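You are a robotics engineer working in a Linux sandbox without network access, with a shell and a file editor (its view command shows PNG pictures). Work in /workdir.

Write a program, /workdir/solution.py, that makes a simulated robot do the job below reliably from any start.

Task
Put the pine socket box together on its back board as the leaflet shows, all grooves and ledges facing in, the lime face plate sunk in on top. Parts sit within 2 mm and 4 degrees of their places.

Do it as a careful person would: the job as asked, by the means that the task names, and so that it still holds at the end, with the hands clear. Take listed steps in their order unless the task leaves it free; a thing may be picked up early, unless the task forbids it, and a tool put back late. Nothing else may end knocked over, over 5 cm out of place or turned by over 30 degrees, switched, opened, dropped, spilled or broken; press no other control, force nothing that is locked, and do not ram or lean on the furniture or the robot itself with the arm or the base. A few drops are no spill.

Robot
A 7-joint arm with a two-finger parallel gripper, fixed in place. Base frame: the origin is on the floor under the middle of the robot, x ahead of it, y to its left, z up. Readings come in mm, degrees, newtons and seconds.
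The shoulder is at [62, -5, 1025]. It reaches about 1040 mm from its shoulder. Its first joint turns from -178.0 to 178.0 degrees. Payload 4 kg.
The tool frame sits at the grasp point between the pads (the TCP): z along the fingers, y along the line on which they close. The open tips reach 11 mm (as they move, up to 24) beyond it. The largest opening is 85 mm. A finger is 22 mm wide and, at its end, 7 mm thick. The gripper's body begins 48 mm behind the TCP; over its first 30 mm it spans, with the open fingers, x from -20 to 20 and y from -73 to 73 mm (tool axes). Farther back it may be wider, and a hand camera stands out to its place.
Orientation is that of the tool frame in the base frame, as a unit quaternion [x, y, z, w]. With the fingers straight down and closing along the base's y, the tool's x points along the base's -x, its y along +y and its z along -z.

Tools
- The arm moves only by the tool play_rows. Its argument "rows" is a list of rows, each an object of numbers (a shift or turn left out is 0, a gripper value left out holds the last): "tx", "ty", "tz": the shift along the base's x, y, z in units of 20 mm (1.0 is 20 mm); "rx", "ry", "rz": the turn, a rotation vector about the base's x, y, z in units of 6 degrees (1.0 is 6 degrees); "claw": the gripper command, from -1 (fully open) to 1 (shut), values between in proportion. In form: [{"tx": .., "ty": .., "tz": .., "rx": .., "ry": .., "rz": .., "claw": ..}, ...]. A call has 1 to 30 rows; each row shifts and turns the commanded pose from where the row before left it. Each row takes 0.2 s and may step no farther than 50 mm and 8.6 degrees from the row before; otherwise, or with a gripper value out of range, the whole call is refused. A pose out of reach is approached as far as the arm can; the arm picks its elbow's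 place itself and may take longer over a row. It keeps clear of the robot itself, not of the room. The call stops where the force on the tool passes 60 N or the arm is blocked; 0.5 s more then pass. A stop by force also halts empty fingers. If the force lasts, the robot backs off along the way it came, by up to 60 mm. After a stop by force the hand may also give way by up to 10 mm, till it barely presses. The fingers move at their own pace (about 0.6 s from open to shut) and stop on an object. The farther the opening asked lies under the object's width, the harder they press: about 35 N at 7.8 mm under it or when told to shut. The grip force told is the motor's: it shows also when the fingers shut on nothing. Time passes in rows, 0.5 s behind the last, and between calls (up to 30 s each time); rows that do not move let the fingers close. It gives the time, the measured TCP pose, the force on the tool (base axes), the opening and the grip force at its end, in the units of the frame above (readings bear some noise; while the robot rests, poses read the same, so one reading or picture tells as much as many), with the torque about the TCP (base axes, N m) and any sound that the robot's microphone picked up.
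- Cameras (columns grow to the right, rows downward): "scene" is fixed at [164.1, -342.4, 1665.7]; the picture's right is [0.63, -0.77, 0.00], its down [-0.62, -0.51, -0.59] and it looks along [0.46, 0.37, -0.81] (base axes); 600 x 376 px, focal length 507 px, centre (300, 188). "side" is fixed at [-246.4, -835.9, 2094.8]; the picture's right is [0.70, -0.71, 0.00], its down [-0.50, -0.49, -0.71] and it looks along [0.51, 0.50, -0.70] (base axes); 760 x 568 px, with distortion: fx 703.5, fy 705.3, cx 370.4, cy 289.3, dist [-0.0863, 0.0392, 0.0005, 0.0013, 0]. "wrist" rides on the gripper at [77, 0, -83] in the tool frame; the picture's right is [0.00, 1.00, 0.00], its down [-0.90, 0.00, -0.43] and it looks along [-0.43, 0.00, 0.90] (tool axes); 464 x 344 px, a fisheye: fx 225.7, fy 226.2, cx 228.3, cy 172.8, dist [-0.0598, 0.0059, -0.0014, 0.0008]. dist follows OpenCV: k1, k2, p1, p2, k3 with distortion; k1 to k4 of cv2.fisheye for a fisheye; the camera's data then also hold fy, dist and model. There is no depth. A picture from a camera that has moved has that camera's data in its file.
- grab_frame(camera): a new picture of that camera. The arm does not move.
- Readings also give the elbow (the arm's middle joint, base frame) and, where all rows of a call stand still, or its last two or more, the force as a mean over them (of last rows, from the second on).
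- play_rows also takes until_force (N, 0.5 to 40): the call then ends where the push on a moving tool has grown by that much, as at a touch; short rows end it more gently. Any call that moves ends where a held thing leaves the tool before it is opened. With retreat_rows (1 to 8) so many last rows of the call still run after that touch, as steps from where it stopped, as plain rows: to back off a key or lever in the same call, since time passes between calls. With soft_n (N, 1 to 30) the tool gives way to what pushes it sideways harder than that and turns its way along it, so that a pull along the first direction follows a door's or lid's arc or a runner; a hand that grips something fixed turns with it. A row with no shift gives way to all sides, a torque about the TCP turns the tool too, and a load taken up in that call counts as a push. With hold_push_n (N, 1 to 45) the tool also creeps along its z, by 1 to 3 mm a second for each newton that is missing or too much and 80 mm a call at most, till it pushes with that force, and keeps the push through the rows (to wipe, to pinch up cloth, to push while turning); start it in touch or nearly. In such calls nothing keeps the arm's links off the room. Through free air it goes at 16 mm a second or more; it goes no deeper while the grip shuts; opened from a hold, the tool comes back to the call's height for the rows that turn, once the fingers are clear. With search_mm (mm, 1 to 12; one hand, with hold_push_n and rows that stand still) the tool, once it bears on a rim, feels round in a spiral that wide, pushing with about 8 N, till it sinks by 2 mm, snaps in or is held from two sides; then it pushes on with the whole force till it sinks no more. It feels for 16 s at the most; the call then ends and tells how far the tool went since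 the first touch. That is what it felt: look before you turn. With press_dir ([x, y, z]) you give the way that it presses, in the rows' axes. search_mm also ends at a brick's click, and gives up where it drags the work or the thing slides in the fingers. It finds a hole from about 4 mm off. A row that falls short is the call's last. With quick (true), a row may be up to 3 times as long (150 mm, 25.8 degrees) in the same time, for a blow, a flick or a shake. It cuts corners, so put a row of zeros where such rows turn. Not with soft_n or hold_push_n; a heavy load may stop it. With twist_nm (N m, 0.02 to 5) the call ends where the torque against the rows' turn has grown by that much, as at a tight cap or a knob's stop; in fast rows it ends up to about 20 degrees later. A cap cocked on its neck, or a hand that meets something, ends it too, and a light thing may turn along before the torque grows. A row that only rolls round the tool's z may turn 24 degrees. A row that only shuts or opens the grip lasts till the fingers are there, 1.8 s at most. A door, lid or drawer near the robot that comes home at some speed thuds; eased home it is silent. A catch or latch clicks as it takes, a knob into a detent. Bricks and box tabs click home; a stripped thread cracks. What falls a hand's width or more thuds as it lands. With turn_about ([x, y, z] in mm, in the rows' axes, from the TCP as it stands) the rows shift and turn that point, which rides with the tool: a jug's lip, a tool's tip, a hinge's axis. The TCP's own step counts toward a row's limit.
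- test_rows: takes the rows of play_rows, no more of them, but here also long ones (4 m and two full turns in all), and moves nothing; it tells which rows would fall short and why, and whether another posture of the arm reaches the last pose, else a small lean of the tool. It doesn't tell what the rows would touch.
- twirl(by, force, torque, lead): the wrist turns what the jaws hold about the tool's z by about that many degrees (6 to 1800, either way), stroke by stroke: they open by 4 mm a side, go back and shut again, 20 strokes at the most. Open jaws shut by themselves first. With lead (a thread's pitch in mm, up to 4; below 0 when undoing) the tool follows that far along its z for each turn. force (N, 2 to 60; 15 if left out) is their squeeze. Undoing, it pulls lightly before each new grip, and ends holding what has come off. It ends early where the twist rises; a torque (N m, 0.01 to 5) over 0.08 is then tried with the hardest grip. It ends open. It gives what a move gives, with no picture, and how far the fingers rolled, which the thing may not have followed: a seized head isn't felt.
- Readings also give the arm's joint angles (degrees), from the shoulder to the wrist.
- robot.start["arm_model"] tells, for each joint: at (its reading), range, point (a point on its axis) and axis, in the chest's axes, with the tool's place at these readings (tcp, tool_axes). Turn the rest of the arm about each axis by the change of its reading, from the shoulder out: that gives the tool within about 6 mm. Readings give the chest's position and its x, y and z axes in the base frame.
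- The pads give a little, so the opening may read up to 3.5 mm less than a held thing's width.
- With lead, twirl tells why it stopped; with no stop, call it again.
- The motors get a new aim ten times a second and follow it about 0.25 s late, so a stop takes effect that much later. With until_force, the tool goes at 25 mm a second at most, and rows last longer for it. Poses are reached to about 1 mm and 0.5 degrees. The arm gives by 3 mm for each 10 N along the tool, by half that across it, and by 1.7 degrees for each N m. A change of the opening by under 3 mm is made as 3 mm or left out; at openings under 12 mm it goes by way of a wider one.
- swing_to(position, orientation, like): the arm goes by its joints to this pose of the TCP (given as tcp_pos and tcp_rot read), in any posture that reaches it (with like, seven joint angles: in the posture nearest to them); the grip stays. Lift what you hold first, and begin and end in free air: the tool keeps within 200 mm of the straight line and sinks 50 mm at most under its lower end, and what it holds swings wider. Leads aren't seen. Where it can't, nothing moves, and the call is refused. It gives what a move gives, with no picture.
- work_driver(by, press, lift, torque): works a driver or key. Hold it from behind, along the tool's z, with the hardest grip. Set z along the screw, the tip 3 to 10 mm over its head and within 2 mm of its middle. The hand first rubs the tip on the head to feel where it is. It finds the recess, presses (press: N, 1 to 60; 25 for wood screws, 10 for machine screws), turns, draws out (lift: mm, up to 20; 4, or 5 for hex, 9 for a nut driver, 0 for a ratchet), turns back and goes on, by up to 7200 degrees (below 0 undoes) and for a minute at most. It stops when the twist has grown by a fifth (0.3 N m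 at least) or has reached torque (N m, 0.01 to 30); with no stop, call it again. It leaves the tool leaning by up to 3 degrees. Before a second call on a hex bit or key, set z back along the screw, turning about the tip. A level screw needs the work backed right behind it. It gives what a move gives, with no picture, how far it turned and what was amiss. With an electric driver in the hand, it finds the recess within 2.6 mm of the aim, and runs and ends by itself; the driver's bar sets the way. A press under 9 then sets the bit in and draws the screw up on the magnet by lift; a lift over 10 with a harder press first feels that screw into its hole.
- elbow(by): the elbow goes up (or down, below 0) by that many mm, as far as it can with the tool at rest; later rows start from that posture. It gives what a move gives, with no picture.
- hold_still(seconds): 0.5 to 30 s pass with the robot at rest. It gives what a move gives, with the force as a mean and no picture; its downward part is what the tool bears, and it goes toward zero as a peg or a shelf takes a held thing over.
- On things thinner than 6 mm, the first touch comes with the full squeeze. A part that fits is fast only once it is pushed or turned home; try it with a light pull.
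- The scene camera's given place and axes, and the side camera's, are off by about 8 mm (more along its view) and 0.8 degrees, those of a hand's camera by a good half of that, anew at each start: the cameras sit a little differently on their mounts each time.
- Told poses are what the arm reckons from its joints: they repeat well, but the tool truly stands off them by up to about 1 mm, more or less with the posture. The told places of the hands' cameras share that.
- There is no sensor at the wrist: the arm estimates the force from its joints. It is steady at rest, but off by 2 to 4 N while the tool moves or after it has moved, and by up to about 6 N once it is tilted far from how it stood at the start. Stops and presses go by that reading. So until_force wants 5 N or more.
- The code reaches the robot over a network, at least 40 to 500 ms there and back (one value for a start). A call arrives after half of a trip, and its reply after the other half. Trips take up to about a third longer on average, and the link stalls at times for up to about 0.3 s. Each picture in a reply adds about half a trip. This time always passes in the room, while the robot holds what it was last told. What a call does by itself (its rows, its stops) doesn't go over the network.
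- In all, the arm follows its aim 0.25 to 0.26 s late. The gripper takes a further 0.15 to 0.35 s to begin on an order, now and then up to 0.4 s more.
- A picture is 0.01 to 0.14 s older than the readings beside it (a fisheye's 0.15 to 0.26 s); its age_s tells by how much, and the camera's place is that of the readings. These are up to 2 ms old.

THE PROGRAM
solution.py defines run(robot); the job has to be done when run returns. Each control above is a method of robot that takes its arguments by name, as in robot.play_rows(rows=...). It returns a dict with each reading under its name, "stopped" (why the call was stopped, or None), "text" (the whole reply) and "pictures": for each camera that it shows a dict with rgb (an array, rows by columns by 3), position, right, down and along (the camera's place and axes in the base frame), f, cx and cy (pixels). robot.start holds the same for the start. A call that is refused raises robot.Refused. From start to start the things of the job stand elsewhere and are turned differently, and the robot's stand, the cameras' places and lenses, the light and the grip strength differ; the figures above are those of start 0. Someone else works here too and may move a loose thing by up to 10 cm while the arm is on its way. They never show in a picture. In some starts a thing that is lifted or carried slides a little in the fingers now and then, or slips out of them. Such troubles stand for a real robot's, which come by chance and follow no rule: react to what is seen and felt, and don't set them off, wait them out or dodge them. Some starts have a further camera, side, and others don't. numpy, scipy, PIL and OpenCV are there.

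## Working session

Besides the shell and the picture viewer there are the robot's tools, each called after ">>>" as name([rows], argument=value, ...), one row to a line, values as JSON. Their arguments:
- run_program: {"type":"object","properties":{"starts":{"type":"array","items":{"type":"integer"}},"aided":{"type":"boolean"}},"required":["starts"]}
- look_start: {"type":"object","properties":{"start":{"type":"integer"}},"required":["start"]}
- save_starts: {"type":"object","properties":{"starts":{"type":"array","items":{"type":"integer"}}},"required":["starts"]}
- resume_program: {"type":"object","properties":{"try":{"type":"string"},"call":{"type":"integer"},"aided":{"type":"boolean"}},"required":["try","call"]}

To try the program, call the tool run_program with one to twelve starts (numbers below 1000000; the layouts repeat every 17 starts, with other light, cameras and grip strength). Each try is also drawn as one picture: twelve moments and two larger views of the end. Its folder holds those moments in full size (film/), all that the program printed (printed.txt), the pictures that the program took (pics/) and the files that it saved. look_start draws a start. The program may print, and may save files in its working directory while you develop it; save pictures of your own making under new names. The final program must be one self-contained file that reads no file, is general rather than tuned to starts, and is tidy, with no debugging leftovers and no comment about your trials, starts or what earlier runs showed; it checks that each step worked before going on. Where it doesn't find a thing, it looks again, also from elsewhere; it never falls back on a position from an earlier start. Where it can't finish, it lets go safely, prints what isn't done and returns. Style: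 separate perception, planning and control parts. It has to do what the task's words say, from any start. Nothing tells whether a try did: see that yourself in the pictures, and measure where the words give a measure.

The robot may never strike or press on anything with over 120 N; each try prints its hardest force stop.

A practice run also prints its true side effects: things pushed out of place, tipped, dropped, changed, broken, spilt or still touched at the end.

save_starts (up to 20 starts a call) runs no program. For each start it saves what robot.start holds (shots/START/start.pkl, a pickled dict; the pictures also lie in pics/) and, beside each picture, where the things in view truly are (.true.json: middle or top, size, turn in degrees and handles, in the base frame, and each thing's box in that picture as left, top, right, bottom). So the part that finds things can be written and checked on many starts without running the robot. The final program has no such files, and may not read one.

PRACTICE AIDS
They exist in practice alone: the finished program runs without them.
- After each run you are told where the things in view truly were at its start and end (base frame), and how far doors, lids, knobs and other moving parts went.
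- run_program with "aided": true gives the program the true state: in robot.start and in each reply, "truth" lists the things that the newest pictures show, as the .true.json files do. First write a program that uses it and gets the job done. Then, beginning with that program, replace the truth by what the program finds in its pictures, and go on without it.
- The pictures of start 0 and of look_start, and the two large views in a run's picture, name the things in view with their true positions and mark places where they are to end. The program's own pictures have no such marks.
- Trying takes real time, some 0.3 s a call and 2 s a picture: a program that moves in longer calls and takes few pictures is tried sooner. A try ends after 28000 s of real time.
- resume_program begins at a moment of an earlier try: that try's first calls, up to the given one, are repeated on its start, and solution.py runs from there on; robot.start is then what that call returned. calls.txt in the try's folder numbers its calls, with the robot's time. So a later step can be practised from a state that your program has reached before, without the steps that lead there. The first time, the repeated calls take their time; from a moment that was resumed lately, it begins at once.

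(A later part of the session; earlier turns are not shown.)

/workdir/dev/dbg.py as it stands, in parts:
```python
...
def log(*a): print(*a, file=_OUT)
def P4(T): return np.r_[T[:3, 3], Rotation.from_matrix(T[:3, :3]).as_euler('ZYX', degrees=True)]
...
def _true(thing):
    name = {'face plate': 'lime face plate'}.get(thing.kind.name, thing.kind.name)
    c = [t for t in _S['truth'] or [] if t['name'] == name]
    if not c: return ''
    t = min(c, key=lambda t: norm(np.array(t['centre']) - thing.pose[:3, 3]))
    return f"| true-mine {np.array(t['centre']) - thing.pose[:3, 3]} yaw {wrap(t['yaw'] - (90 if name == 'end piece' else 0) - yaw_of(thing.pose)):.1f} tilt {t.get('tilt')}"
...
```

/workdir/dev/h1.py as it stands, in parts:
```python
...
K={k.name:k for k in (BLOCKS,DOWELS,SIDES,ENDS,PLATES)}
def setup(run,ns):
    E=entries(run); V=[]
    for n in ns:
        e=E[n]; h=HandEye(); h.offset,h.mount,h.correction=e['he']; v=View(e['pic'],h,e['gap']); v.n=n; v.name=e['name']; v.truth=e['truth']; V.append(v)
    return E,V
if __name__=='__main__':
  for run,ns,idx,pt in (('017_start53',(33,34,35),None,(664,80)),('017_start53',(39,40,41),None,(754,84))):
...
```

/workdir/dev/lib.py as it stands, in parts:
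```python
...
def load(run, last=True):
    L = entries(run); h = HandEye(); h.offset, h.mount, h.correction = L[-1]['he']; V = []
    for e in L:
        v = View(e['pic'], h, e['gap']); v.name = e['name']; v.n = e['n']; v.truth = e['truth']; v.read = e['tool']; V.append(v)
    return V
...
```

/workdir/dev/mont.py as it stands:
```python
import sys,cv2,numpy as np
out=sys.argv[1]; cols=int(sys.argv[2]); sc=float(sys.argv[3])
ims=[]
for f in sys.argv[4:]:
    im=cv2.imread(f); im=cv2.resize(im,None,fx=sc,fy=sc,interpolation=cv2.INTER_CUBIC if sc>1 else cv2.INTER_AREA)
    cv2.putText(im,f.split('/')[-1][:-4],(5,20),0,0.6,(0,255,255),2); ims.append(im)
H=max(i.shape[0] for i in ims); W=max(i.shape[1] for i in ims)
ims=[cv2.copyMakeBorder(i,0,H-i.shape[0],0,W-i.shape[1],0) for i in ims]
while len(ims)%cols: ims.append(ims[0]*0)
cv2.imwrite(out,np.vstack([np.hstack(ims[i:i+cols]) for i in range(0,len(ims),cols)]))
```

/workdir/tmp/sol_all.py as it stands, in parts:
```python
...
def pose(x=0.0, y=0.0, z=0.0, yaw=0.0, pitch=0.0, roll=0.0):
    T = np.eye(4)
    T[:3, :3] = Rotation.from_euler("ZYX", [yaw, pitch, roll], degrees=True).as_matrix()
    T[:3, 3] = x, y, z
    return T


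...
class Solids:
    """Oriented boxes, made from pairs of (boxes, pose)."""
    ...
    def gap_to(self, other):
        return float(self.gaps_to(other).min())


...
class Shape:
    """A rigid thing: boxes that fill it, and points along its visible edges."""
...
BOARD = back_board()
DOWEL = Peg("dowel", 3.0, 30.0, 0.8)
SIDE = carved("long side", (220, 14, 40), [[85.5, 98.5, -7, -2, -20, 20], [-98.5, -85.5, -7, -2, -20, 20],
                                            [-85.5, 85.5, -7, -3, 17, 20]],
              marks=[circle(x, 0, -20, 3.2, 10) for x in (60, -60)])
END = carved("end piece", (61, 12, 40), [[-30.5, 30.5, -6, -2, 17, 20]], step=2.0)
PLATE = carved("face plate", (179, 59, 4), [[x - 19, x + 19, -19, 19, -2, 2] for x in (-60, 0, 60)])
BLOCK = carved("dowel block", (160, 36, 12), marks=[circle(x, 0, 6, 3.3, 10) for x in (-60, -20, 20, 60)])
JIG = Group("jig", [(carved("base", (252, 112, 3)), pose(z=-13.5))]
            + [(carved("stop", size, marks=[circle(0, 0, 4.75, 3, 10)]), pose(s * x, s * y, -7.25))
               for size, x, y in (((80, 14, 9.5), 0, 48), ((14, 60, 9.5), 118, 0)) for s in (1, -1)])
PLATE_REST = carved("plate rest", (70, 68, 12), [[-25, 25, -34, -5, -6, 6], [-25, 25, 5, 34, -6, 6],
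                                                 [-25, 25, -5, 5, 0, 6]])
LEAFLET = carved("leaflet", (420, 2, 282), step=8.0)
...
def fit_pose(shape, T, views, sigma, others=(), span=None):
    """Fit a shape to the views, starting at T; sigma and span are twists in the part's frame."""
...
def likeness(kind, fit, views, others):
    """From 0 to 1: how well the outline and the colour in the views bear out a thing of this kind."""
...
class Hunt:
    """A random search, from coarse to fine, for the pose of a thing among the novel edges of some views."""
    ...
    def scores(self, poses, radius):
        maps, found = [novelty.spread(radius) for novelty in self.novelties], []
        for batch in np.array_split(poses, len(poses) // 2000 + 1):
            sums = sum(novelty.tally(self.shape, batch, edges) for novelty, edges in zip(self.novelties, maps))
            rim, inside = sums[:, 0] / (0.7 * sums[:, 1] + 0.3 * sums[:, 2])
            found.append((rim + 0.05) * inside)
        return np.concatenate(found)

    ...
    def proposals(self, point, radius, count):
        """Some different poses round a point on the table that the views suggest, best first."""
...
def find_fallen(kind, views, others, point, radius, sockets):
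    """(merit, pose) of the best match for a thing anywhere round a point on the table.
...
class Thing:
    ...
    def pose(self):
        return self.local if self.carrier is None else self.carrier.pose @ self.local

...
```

```bash
cd /workdir && cut -c1-175 runs/033_start11/log.txt | grep -B9 -A22 "CHAOS end piece" | grep -v "home_in\|  box"; echo; echo ==== 5; cut -c1-175 runs/033_start5/log.txt | grep -A26 "CHAOS end piece" | grep -v "home_in\|  box"
```

```text
  hold v133 [ 0.14 -0.06 -0.88 -0.09  0.17  0.  ] 0.82/101 [ 0.07 -0.06 -1.26 -0.07  0.09  0.  ] 0.82/101 | true-mine [ 0.04 -0.19  1.29] yaw 0.3 tilt 1
    #772 t=1424 10 {'until_force': 5} p=[569.9  17.8 837.4] F=[ 0.5 -0.7  1.9] gap=12.0 stopped in row 9: the force on the tool changed by as much as was asked; the commanded 
    #773 t=1426 10 {'until_force': 7} p=[570.3  17.9 837.3] F=[-1.7 -0.4  0.8] gap=12.0 stopped in row 8: the force on the tool changed by as much as was asked; the commanded 
  felt 0.97
  lower False [ 1.12  0.18 39.99 -0.16 -0.22  0.2 ]
  hold v134 [-0.02  0.05 -1.03  0.15 -0.06  0.04] 0.83/101 [-0.1   0.05 -1.41  0.15 -0.13  0.05] 0.83/101 | true-mine [ 0.66 -0.18  0.83] yaw 0.3 tilt 1
!! CHAOS end piece in insert gap 12.0
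    #783 t=1437 10 {'until_force': 5} p=[570.9  17.7 841.6] F=[-0.6 -0.5  0.7] gap=12.0 stopped in row 5: the force on the tool changed by as much as was asked; the commanded 
    #784 t=1439 10 {'until_force': 7} p=[571.5  17.4 841.1] F=[ 0.8 -0.7  0.6] gap=12.0 stopped in row 7: the force on the tool changed by as much as was asked; the commanded 
  felt -2.75
  lower False [ 1.67 -0.2  39.98  0.05 -0.41  0.1 ]
  hold v135 [-1.22  0.3  -0.56  1.3   0.83 -0.29] 0.51/103 [-1.87  0.19 -6.    0.88 -0.42  0.08] 0.53/105 | true-mine [  1.52   0.21 -13.64] yaw 1.6 tilt 31
    #792 t=1450 10 {'until_force': 5} p=[570.6  19.  840.6] F=[-0.1 -0.9  0.8] gap=12.0 stopped in row 10: the force on the tool changed by as much as was asked; the commanded
    #793 t=1452 10 {'until_force': 7} p=[570.3  19.3 839.5] F=[ 0.5 -2.1  0.7] gap=12.0 stopped in row 9: the force on the tool changed by as much as was asked; the commanded 
  felt 2.15
  lower False [ 1.01  0.6  39.99 -0.26 -0.41 -0.09]
  hold v136 [-0.5   0.1  -0.97  0.06  0.17 -0.25] 0.53/100 [-2.45  0.19  1.86 -0.12 -1.04  0.02] 0.54/96 | true-mine [  1.77  -1.37 -14.42] yaw 1.6 tilt 33
    #801 t=1462 10 {'until_force': 5} p=[572.   17.1 841.6] F=[-0.2 -0.5  0.1] gap=12.0 stopped in row 7: the force on the tool changed by as much as was asked; the commanded 
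    #802 t=1464 10 {'until_force': 7} p=[571.7  17.1 841.2] F=[1.4 0.1 1.8] gap=12.0 stopped in row 7: the force on the tool changed by as much as was asked; the commanded pos
  felt -0.72
  lower False [ 1.11  0.13 39.99  0.1  -0.51  0.15]
  hold v137 [ 0.2   0.07 -0.37  0.25  0.17 -0.23] 0.52/104 [-2.39  0.06  1.68 -0.15 -3.81  0.23] 0.52/99 | true-mine [  1.87  -0.97 -12.94] yaw 1.3 tilt 33

==== 5
!! CHAOS end piece in insert gap 0.0
!! Setback #432 v80 t=728 the end piece has left the fingers
  RECOVER #432 held None gap 0.0 None
MOUNT end piece #433 t=734 q=[ 34.  44.  14.  76. -11.  62. -93.]
  SEEK end piece #433 v80
    hunt end piece v80x4 0.78 [526.51 250.2  745.3  118.94   0.   -90.  ] | true-mine [ 0.49 -0.2   0.7 ] yaw -8.0 tilt 90
  FOUND [526.51 250.2  745.3  118.94   0.   -90.  ] | true-mine [ 0.49 -0.2   0.7 ] yaw -8.0 tilt 90
    find end piece z745 v85x2 0.85@[526.5 250.2 119. ]
  spot end piece True moved [ 0.05  0.   -0.01 -0.  ] | true-mine [ 0.51 -0.25  0.7 ] yaw 2.1 tilt 90
    find end piece z745 v86x1 0.88@[527.  250.4 119.1]
  spot end piece True moved [-0.11 -0.   -0.51  0.  ] | true-mine [ 0.01 -0.4   0.7 ] yaw -4.7 tilt 90
  RIGHTING [  21.   38.   -8.  135.   -5.  -38. -172.]
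    find end piece z745 v87x1 0.45@[ 522.6  260.  -151.8] 0.20@[ 545.   226.6 -152.9]
  spot end piece True moved [-0.    0.    0.43  0.  ] | true-mine [ 0.38 -0.18  0.7 ] yaw -10.3 tilt 90
  pick #470 cost 10.1 w61/75 low False final False at [514.93 243.84 762.61  28.5  -44.99  -0.  ]
  RIGHTING [  19.   46.  -11.  135.   -5.  -45. -169.]
    #481 t=882 5 {'until_force': 8} p=[514.4 245.5 767.4] F=[0.6 1.4 1.7] gap=75.2  
    #484 t=890 30 {} p=[511.9 242.4 762.1] F=[-0.4 -0.4  1.4] gap=75.2  ['out of reach, approached as far as the arm can: row 21 (row 21: joint 5, 6 at its end (1 is at the sh
    #485 t=892 1 {} p=[512.5 243.9 764.4] F=[ 0.9 -0.1  2.1] gap=0.0 stopped in row 1: the held thing left the tool; the commanded pose is now the measured one ['heard: thud, 
!! Setback #486 v88 t=893 the fingers missed the end piece
  RECOVER #486 held None gap 75.2 None
    #487 t=895 18 {} p=[510.5 242.8 798.7] F=[-0.7 -0.7 -0.6] gap=75.5  ['out of reach, approached as far as the arm can: row 7 (row 7: joint 5, 6 at its end (1 is at the shou
MOUNT end piece #487 t=895 q=[  35.   79.    6.   25. -175. -118. -164.]
  RIGHTING [  35.   79.    6.   25. -175. -118. -164.]
    #488 t=909 9 {} p=[502.9 237.9 847.2] F=[-0.9 -0.8 -1.3] gap=75.2  ['out of reach, approached as far as the arm can: row 2 (row 2: joint 5, 6 at its end (1 is at the shoul
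    #489 t=911 10 {} p=[428.  219.8 998.3] F=[-1.  -1.  -0.3] gap=75.5  ['out of reach, approached as far as the arm can: row 7 (row 7: joint 5, 7 at its end (1 is at the shou
```

```bash
cd /workdir && cut -c1-175 runs/033_start7/log.txt | grep -B7 -A14 "CHAOS face" | grep -v "home_in\|  box\|find "; cut -c1-175 runs/033_start9/log.txt | grep -B3 -A22 "CHAOS face" | grep -v "home_in\|  box\|find "; ls runs/033_start7/*.jpg | sed -n 96,104p;  ls runs/033_start9/*.jpg | sed -n 96,106p
```

```text
  spot face plate True moved [0.18 0.31 0.   0.04] | true-mine [-0.16  1.48  0.75] yaw 179.6 tilt 0
  spot face plate True moved [-0.06  0.09 -0.    0.03] | true-mine [-0.08  1.56  0.75] yaw 179.6 tilt 0
  pick #580 cost 1.8 w22/36 low False final True at [ 529.52  229.14  772.16 -167.6    -0.      0.  ]
    #582 t=1130 5 {'until_force': 8} p=[529.2 229.7 775.7] F=[2.4 0.8 2.4] gap=36.0  
  hold v104 [ 0.13 -0.11  0.46  0.54 -0.26  0.01] 0.75/232 [ 0.13 -0.1   0.47  0.53 -0.26  0.01] 0.75/232 | true-mine [-0.03  1.58 -0.21] yaw -0.4 tilt 0
!! CHAOS face plate in insert gap 0.0
!! Setback #594 v105 t=1143 the face plate has left the fingers
  RECOVER #594 held None gap 0.0 None
MOUNT face plate #595 t=1150 q=[ -2.  50.  13.  63. -11.  69.  16.]
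  SEEK face plate #595 v105
    hunt face plate v105x4 0.11 [667.   -75.71 795.05  89.61   1.27  -1.69] | true-mine [-0.   13.71 -8.05] yaw -178.6 tilt 22
    hunt face plate v105x8 0.19 [666.6  -75.95 796.    90.73  -0.25  -0.75] | true-mine [ 0.4  13.95 -9.  ] yaw -179.7 tilt 22
!! Stuck #656 v123 t=1283 the face plate was not found again
  RECOVER #656 held None gap 85.2 None
END calls 657 views 123 t=1298 real 1221 cpu 276 elb 41 q3 65
    #494 t=1118 5 {'until_force': 8} p=[608.6 273.7 776.1] F=[-0.3  1.7  1.4] gap=35.9  
  hold v96 [ 0.06  0.09  0.44  0.1  -0.12  0.24] 0.75/226 [ 0.07  0.1   0.46  0.12 -0.13  0.24] 0.75/226 | true-mine [ 0.41 -0.11  0.11] yaw -0.3 tilt 0
!! CHAOS face plate in insert gap 0.0
!! Setback #505 v97 t=1128 the face plate has left the fingers
  RECOVER #505 held None gap 0.0 None
MOUNT face plate #506 t=1137 q=[ 30.  49.  12.  64. -10.  68. -38.]
  SEEK face plate #506 v97
    hunt face plate v97x4 0.77 [625.02 272.01 748.88  70.44   0.26  13.94] | true-mine [-0.02 -0.01  0.12] yaw 179.6 tilt 14
  FOUND [ 625.02  272.01  748.88 -109.56   -0.26  -13.94] | true-mine [-0.02 -0.01  0.12] yaw -0.4 tilt 14
  DRAG [ 625.02  272.01  748.88 -109.56   -0.26  -13.94]
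    #522 t=1183 9 {'until_force': 8} p=[616.3 243.7 782.3] F=[-0.6 -0.3 -0.6] gap=0.0  
    #523 t=1186 10 {'until_force': 6} p=[616.8 243.8 776.2] F=[-2.   0.3  1.4] gap=0.0 stopped in row 8: the force on the tool changed by as much as was asked; the commanded p
    #524 t=1193 30 {'hold_push_n': 7, 'press_dir': [0, 0, -1]} p=[573.2 168.1 775.6] F=[1.5 5.2 6.5] gap=0.0  
  DRAGGED to [ 580.02  194.07  748.88 -109.56   -0.26  -13.94]
!! Setback #524 v101 t=1193 the face plate had no room for the fingers
  RECOVER #524 held None gap 0.0 None
MOUNT face plate #525 t=1197 q=[  21.   40.    6.   83.   -5.   57. -104.]
  SEEK face plate #525 v101
    hunt face plate v101x4 0.00 [719.11 -74.86 794.75  90.44   0.01  -0.33] | true-mine [-134.11  270.86  -45.75] yaw 153.6 tilt 14
    hunt face plate v101x8 0.40 [592.59 192.29 765.98  63.85   0.33  50.99] | true-mine [ -7.59   3.71 -16.98] yaw -179.5 tilt 14
    hunt face plate v114x4 0.00 [718.98 -74.77 792.5   90.51   0.09  -2.82] | true-mine [-133.98  270.77  -43.5 ] yaw 153.5 tilt 14
    hunt face plate v114x8 0.00 [719.46 -74.44 792.05  89.76   0.22  -4.34] | true-mine [-134.46  270.44  -43.05] yaw 154.2 tilt 14
runs/033_start7/v095_approach.jpg
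runs/033_start7/v096_approach.jpg
runs/033_start7/v097_pick.jpg
runs/033_start7/v098_insert.jpg
runs/033_start7/v099_insert.jpg
runs/033_start7/v100_review.jpg
runs/033_start7/v101_review.jpg
runs/033_start7/v102_approach.jpg
runs/033_start7/v103_approach.jpg
runs/033_start9/v095_approach.jpg
runs/033_start9/v096_pick.jpg
runs/033_start9/v097_seek.jpg
runs/033_start9/v098_seek.jpg
runs/033_start9/v099_seek.jpg
runs/033_start9/v100_seek.jpg
runs/033_start9/v101_seek.jpg
runs/033_start9/v102_seek.jpg
runs/033_start9/v103_seek.jpg
runs/033_start9/v104_seek.jpg
runs/033_start9/v105_seek.jpg
```

```bash
cd /workdir && python3 dev/mont.py tmp/a.png 3 0.9 runs/033_start7/v10[567]_*.jpg runs/033_start9/v09[78]_*.jpg runs/033_start9/v102_*.jpg; cat runs/033_start9/log.txt | head -0; python3 - <<'E'
import pickle,glob
s=pickle.load(open(sorted(glob.glob('/workdir/shots/*/start.pkl'))[0],'rb'))
print(s['arm_model']['range'])
E
```

```text
[[-175.0, 175.0], [-126.0, 126.0], [-175.0, 175.0], [2.0, 145.0], [-175.0, 175.0], [-117.0, 117.0], [-175.0, 175.0]]
```

View /workdir/tmp/a.png

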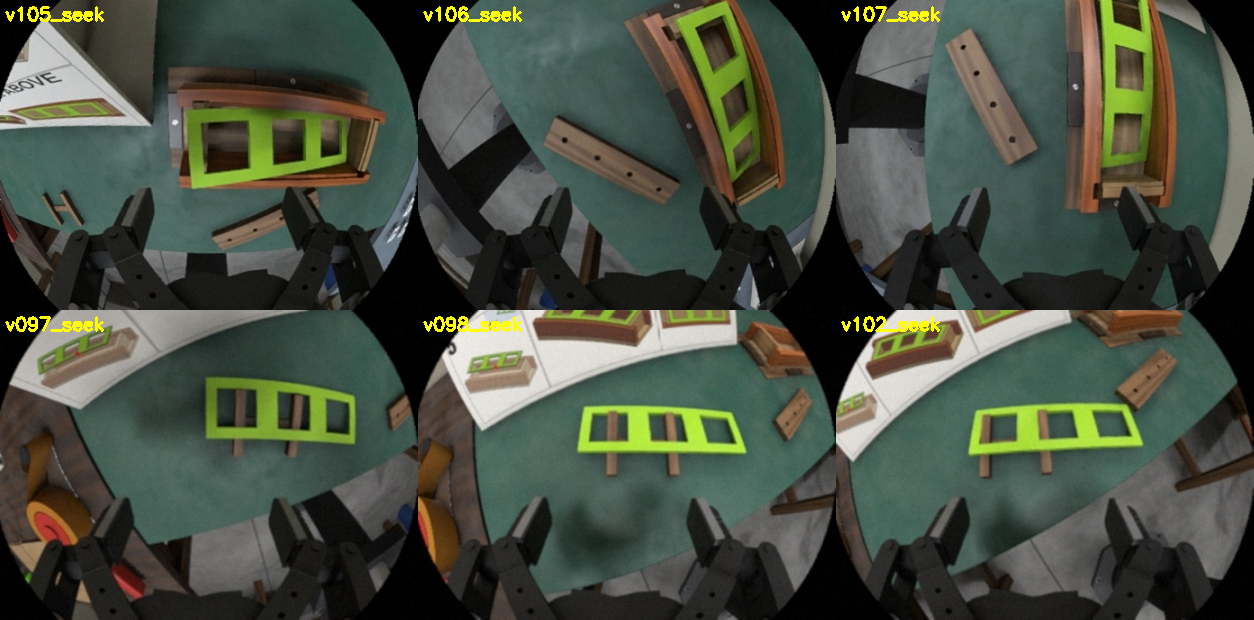

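```bash
cd /workdir/dev && cat > h2.py <<'E'
from h1 import *
import sol_all
SH={s.name:s for s in (BOARD,DOWEL,SIDE,END,PLATE,BLOCK,JIG,PLATE_REST,LEAFLET)}
def hunts(run):
    L=[]
    with open(f'/workdir/runs/{run}/hunts.pkl','rb') as f:
        while True:
            try: L.append(pickle.load(f))
            except EOFError: return L
def replay(run,h,verbose=True):
    E,V=setup(run,h['ns']); others=[(SH.get(n) or Shape(n,b),T) for n,b,T in h['others']]; kind=K[h['kind']]
    tr=[t for t in V[-1].truth or [] if t['name']=={'face plate':'lime face plate'}.get(kind.name,kind.name)]
    def err(T): return min([norm(np.array(t['centre'])-T[:3,3]) for t in tr] or [-1])
    if verbose:
        H=Hunt(kind,V,others); sup=Solids([(s.boxes,T) for s,T in others])
        for T in H.proposals(h['point'],140,5):
            f=fit_pose(kind.shape,T,V,(3,3,3,6,6,6),others,span=(3,3,3,0,0,0))
            print('   ',P4(f.pose).round(0),'err %.1f sup %.2f like %.2f score %.2f gap %.1f'%(err(f.pose),f.support,likeness(kind,f,V,others),H.scores(f.pose[None],1)[0],Solids([(kind.shape.boxes,f.pose)]).gap_to(sup)))
    else:
        m,T=find_fallen(kind,V,others,h['point'],140,h['sockets']); o=h['result']
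        print(run,kind.name,h['ns'][0],len(V),'old %.2f err %.1f'%(o[0],err(o[1]) if o[1] is not None else -1),'new %.2f err %.1f'%(m,err(T) if T is not None else -1),flush=True)
if __name__=='__main__':
    for run,first in (('033_start7',105),('033_start9',101)):
        for h in hunts(run):
            if h['ns'][0]==first: print(run,h['ns'],h['point']); replay(run,h)
E
python3 h2.py; cd ..; python3 - <<'E'
import glob,re,numpy as np,collections
D=collections.defaultdict(list)
for f in sorted(glob.glob('runs/0[23][0-9]_*/log.txt')):
    k=None
    for l in open(f):
        if l.startswith('MOUNT'): k=l.split(' #')[0][6:]
        if l.startswith('  hold') and k!='dowel':
            s=[float(x) for x in re.findall(r' (\d\.\d\d)/',l)]
            if s: D[k].append((max(s),f[5:-8],l.split()[1]))
for k,v in D.items(): v.sort(); print(k,len(v),[(a,b[1:],c) for a,b,c in v[:14] if b!='033_start11'],np.percentile([x[0] for x in v],[5,50]))
E
```

```text
033_start7 [105, 106, 107, 108] [661.11 -60.93 739.25]
    [666. -63. 787.  91. -14.  17.] err 2.0 sup 0.81 like 0.81 score 0.60 gap -4.9
    [661. -64. 787.  88.  -9.  32.] err 6.6 sup 0.45 like 0.45 score 0.47 gap -6.8
    [666. -63. 786.  91. -14.  18.] err 2.1 sup 0.71 like 0.71 score 0.61 gap -5.0
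    [666. -63. 787.  91. -14.  17.] err 2.0 sup 0.81 like 0.81 score 0.61 gap -4.9
    [666. -64. 789.  92. -11.  14.] err 3.0 sup 0.58 like 0.58 score 0.43 gap -4.1
033_start7 [105, 106, 107, 108, 109, 110, 111, 112] [661.11 -60.93 739.25]
    [666. -64. 787.  91. -14.  17.] err 2.0 sup 0.79 like 0.79 score 0.61 gap -5.0
    [666. -64. 787.  91. -14.  17.] err 2.0 sup 0.79 like 0.79 score 0.61 gap -5.0
    [661. -64. 786.  88. -11.  30.] err 6.4 sup 0.45 like 0.45 score 0.50 gap -6.6
    [665. -63. 787.  89. -12.  17.] err 2.2 sup 0.56 like 0.56 score 0.56 gap -7.0
    [670. -63. 786.  95. -15.  14.] err 3.7 sup 0.49 like 0.49 score 0.44 gap -8.4
033_start9 [101, 102, 103, 104] [580.02 194.07 739.25]
    [585. 196. 749.  64.   0.  14.] err 0.4 sup 0.77 like 0.77 score 1.00 gap -7.3
    [585. 196. 749.  64.   0.  14.] err 0.4 sup 0.77 like 0.77 score 1.00 gap -7.3
    [585. 196. 749.  64.   0.  14.] err 0.4 sup 0.77 like 0.77 score 1.00 gap -7.3
    [585. 196. 749.  64.   0.  14.] err 0.4 sup 0.77 like 0.77 score 1.00 gap -7.3
    [585. 196. 749.  64.   0.  14.] err 0.4 sup 0.78 like 0.78 score 1.00 gap -7.3
033_start9 [101, 102, 103, 104, 105, 106, 107, 108] [580.02 194.07 739.25]
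    [585. 196. 749.  64.   0.  14.] err 0.4 sup 0.77 like 0.77 score 1.00 gap -7.2
    [585. 196. 749.  64.   0.  14.] err 0.4 sup 0.77 like 0.77 score 1.00 gap -7.2
    [585. 196. 749.  64.   0.  14.] err 0.4 sup 0.77 like 0.77 score 1.00 gap -7.2
    [593. 192. 766.  64.   0.  51.] err 19.0 sup 0.40 like 0.40 score 0.49 gap -2.8
long side 792 [(0.55, '24_start59', 'v1422'), (0.69, '28_start78', 'v56'), (0.72, '24_start59', 'v1595'), (0.72, '24_start68', 'v28'), (0.73, '24_start59', 'v47'), (0.73, '32_start119', 'v48'), (0.73, '33_start13', 'v74'), (0.74, '27_start73', 'v47'), (0.74, '28_start78', 'v50'), (0.75, '22_start57', 'v62'), (0.75, '23_start55', 'v48'), (0.75, '23_start58', 'v67'), (0.75, '23_start58', 'v68')] [0.78 0.88]
end piece 385 [(0.71, '27_start74', 'v71'), (0.71, '32_start120', 'v82'), (0.73, '31_start65', 'v100')] [0.74 0.83]
face plate 146 [(0.66, '33_start1', 'v112'), (0.67, '23_start57', 'v93'), (0.68, '31_start91', 'v79'), (0.69, '28_start78', 'v135'), (0.69, '32_start99', 'v80'), (0.7, '23_start57', 'v94'), (0.71, '23_start57', 'v95'), (0.74, '28_start69', 'v86'), (0.74, '31_start91', 'v80'), (0.74, '31_start91', 'v81'), (0.75, '27_start73', 'v81'), (0.75, '27_start75', 'v123'), (0.75, '31_start65', 'v105'), (0.75, '33_start1', 'v105')] [0.74 0.8 ]
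```

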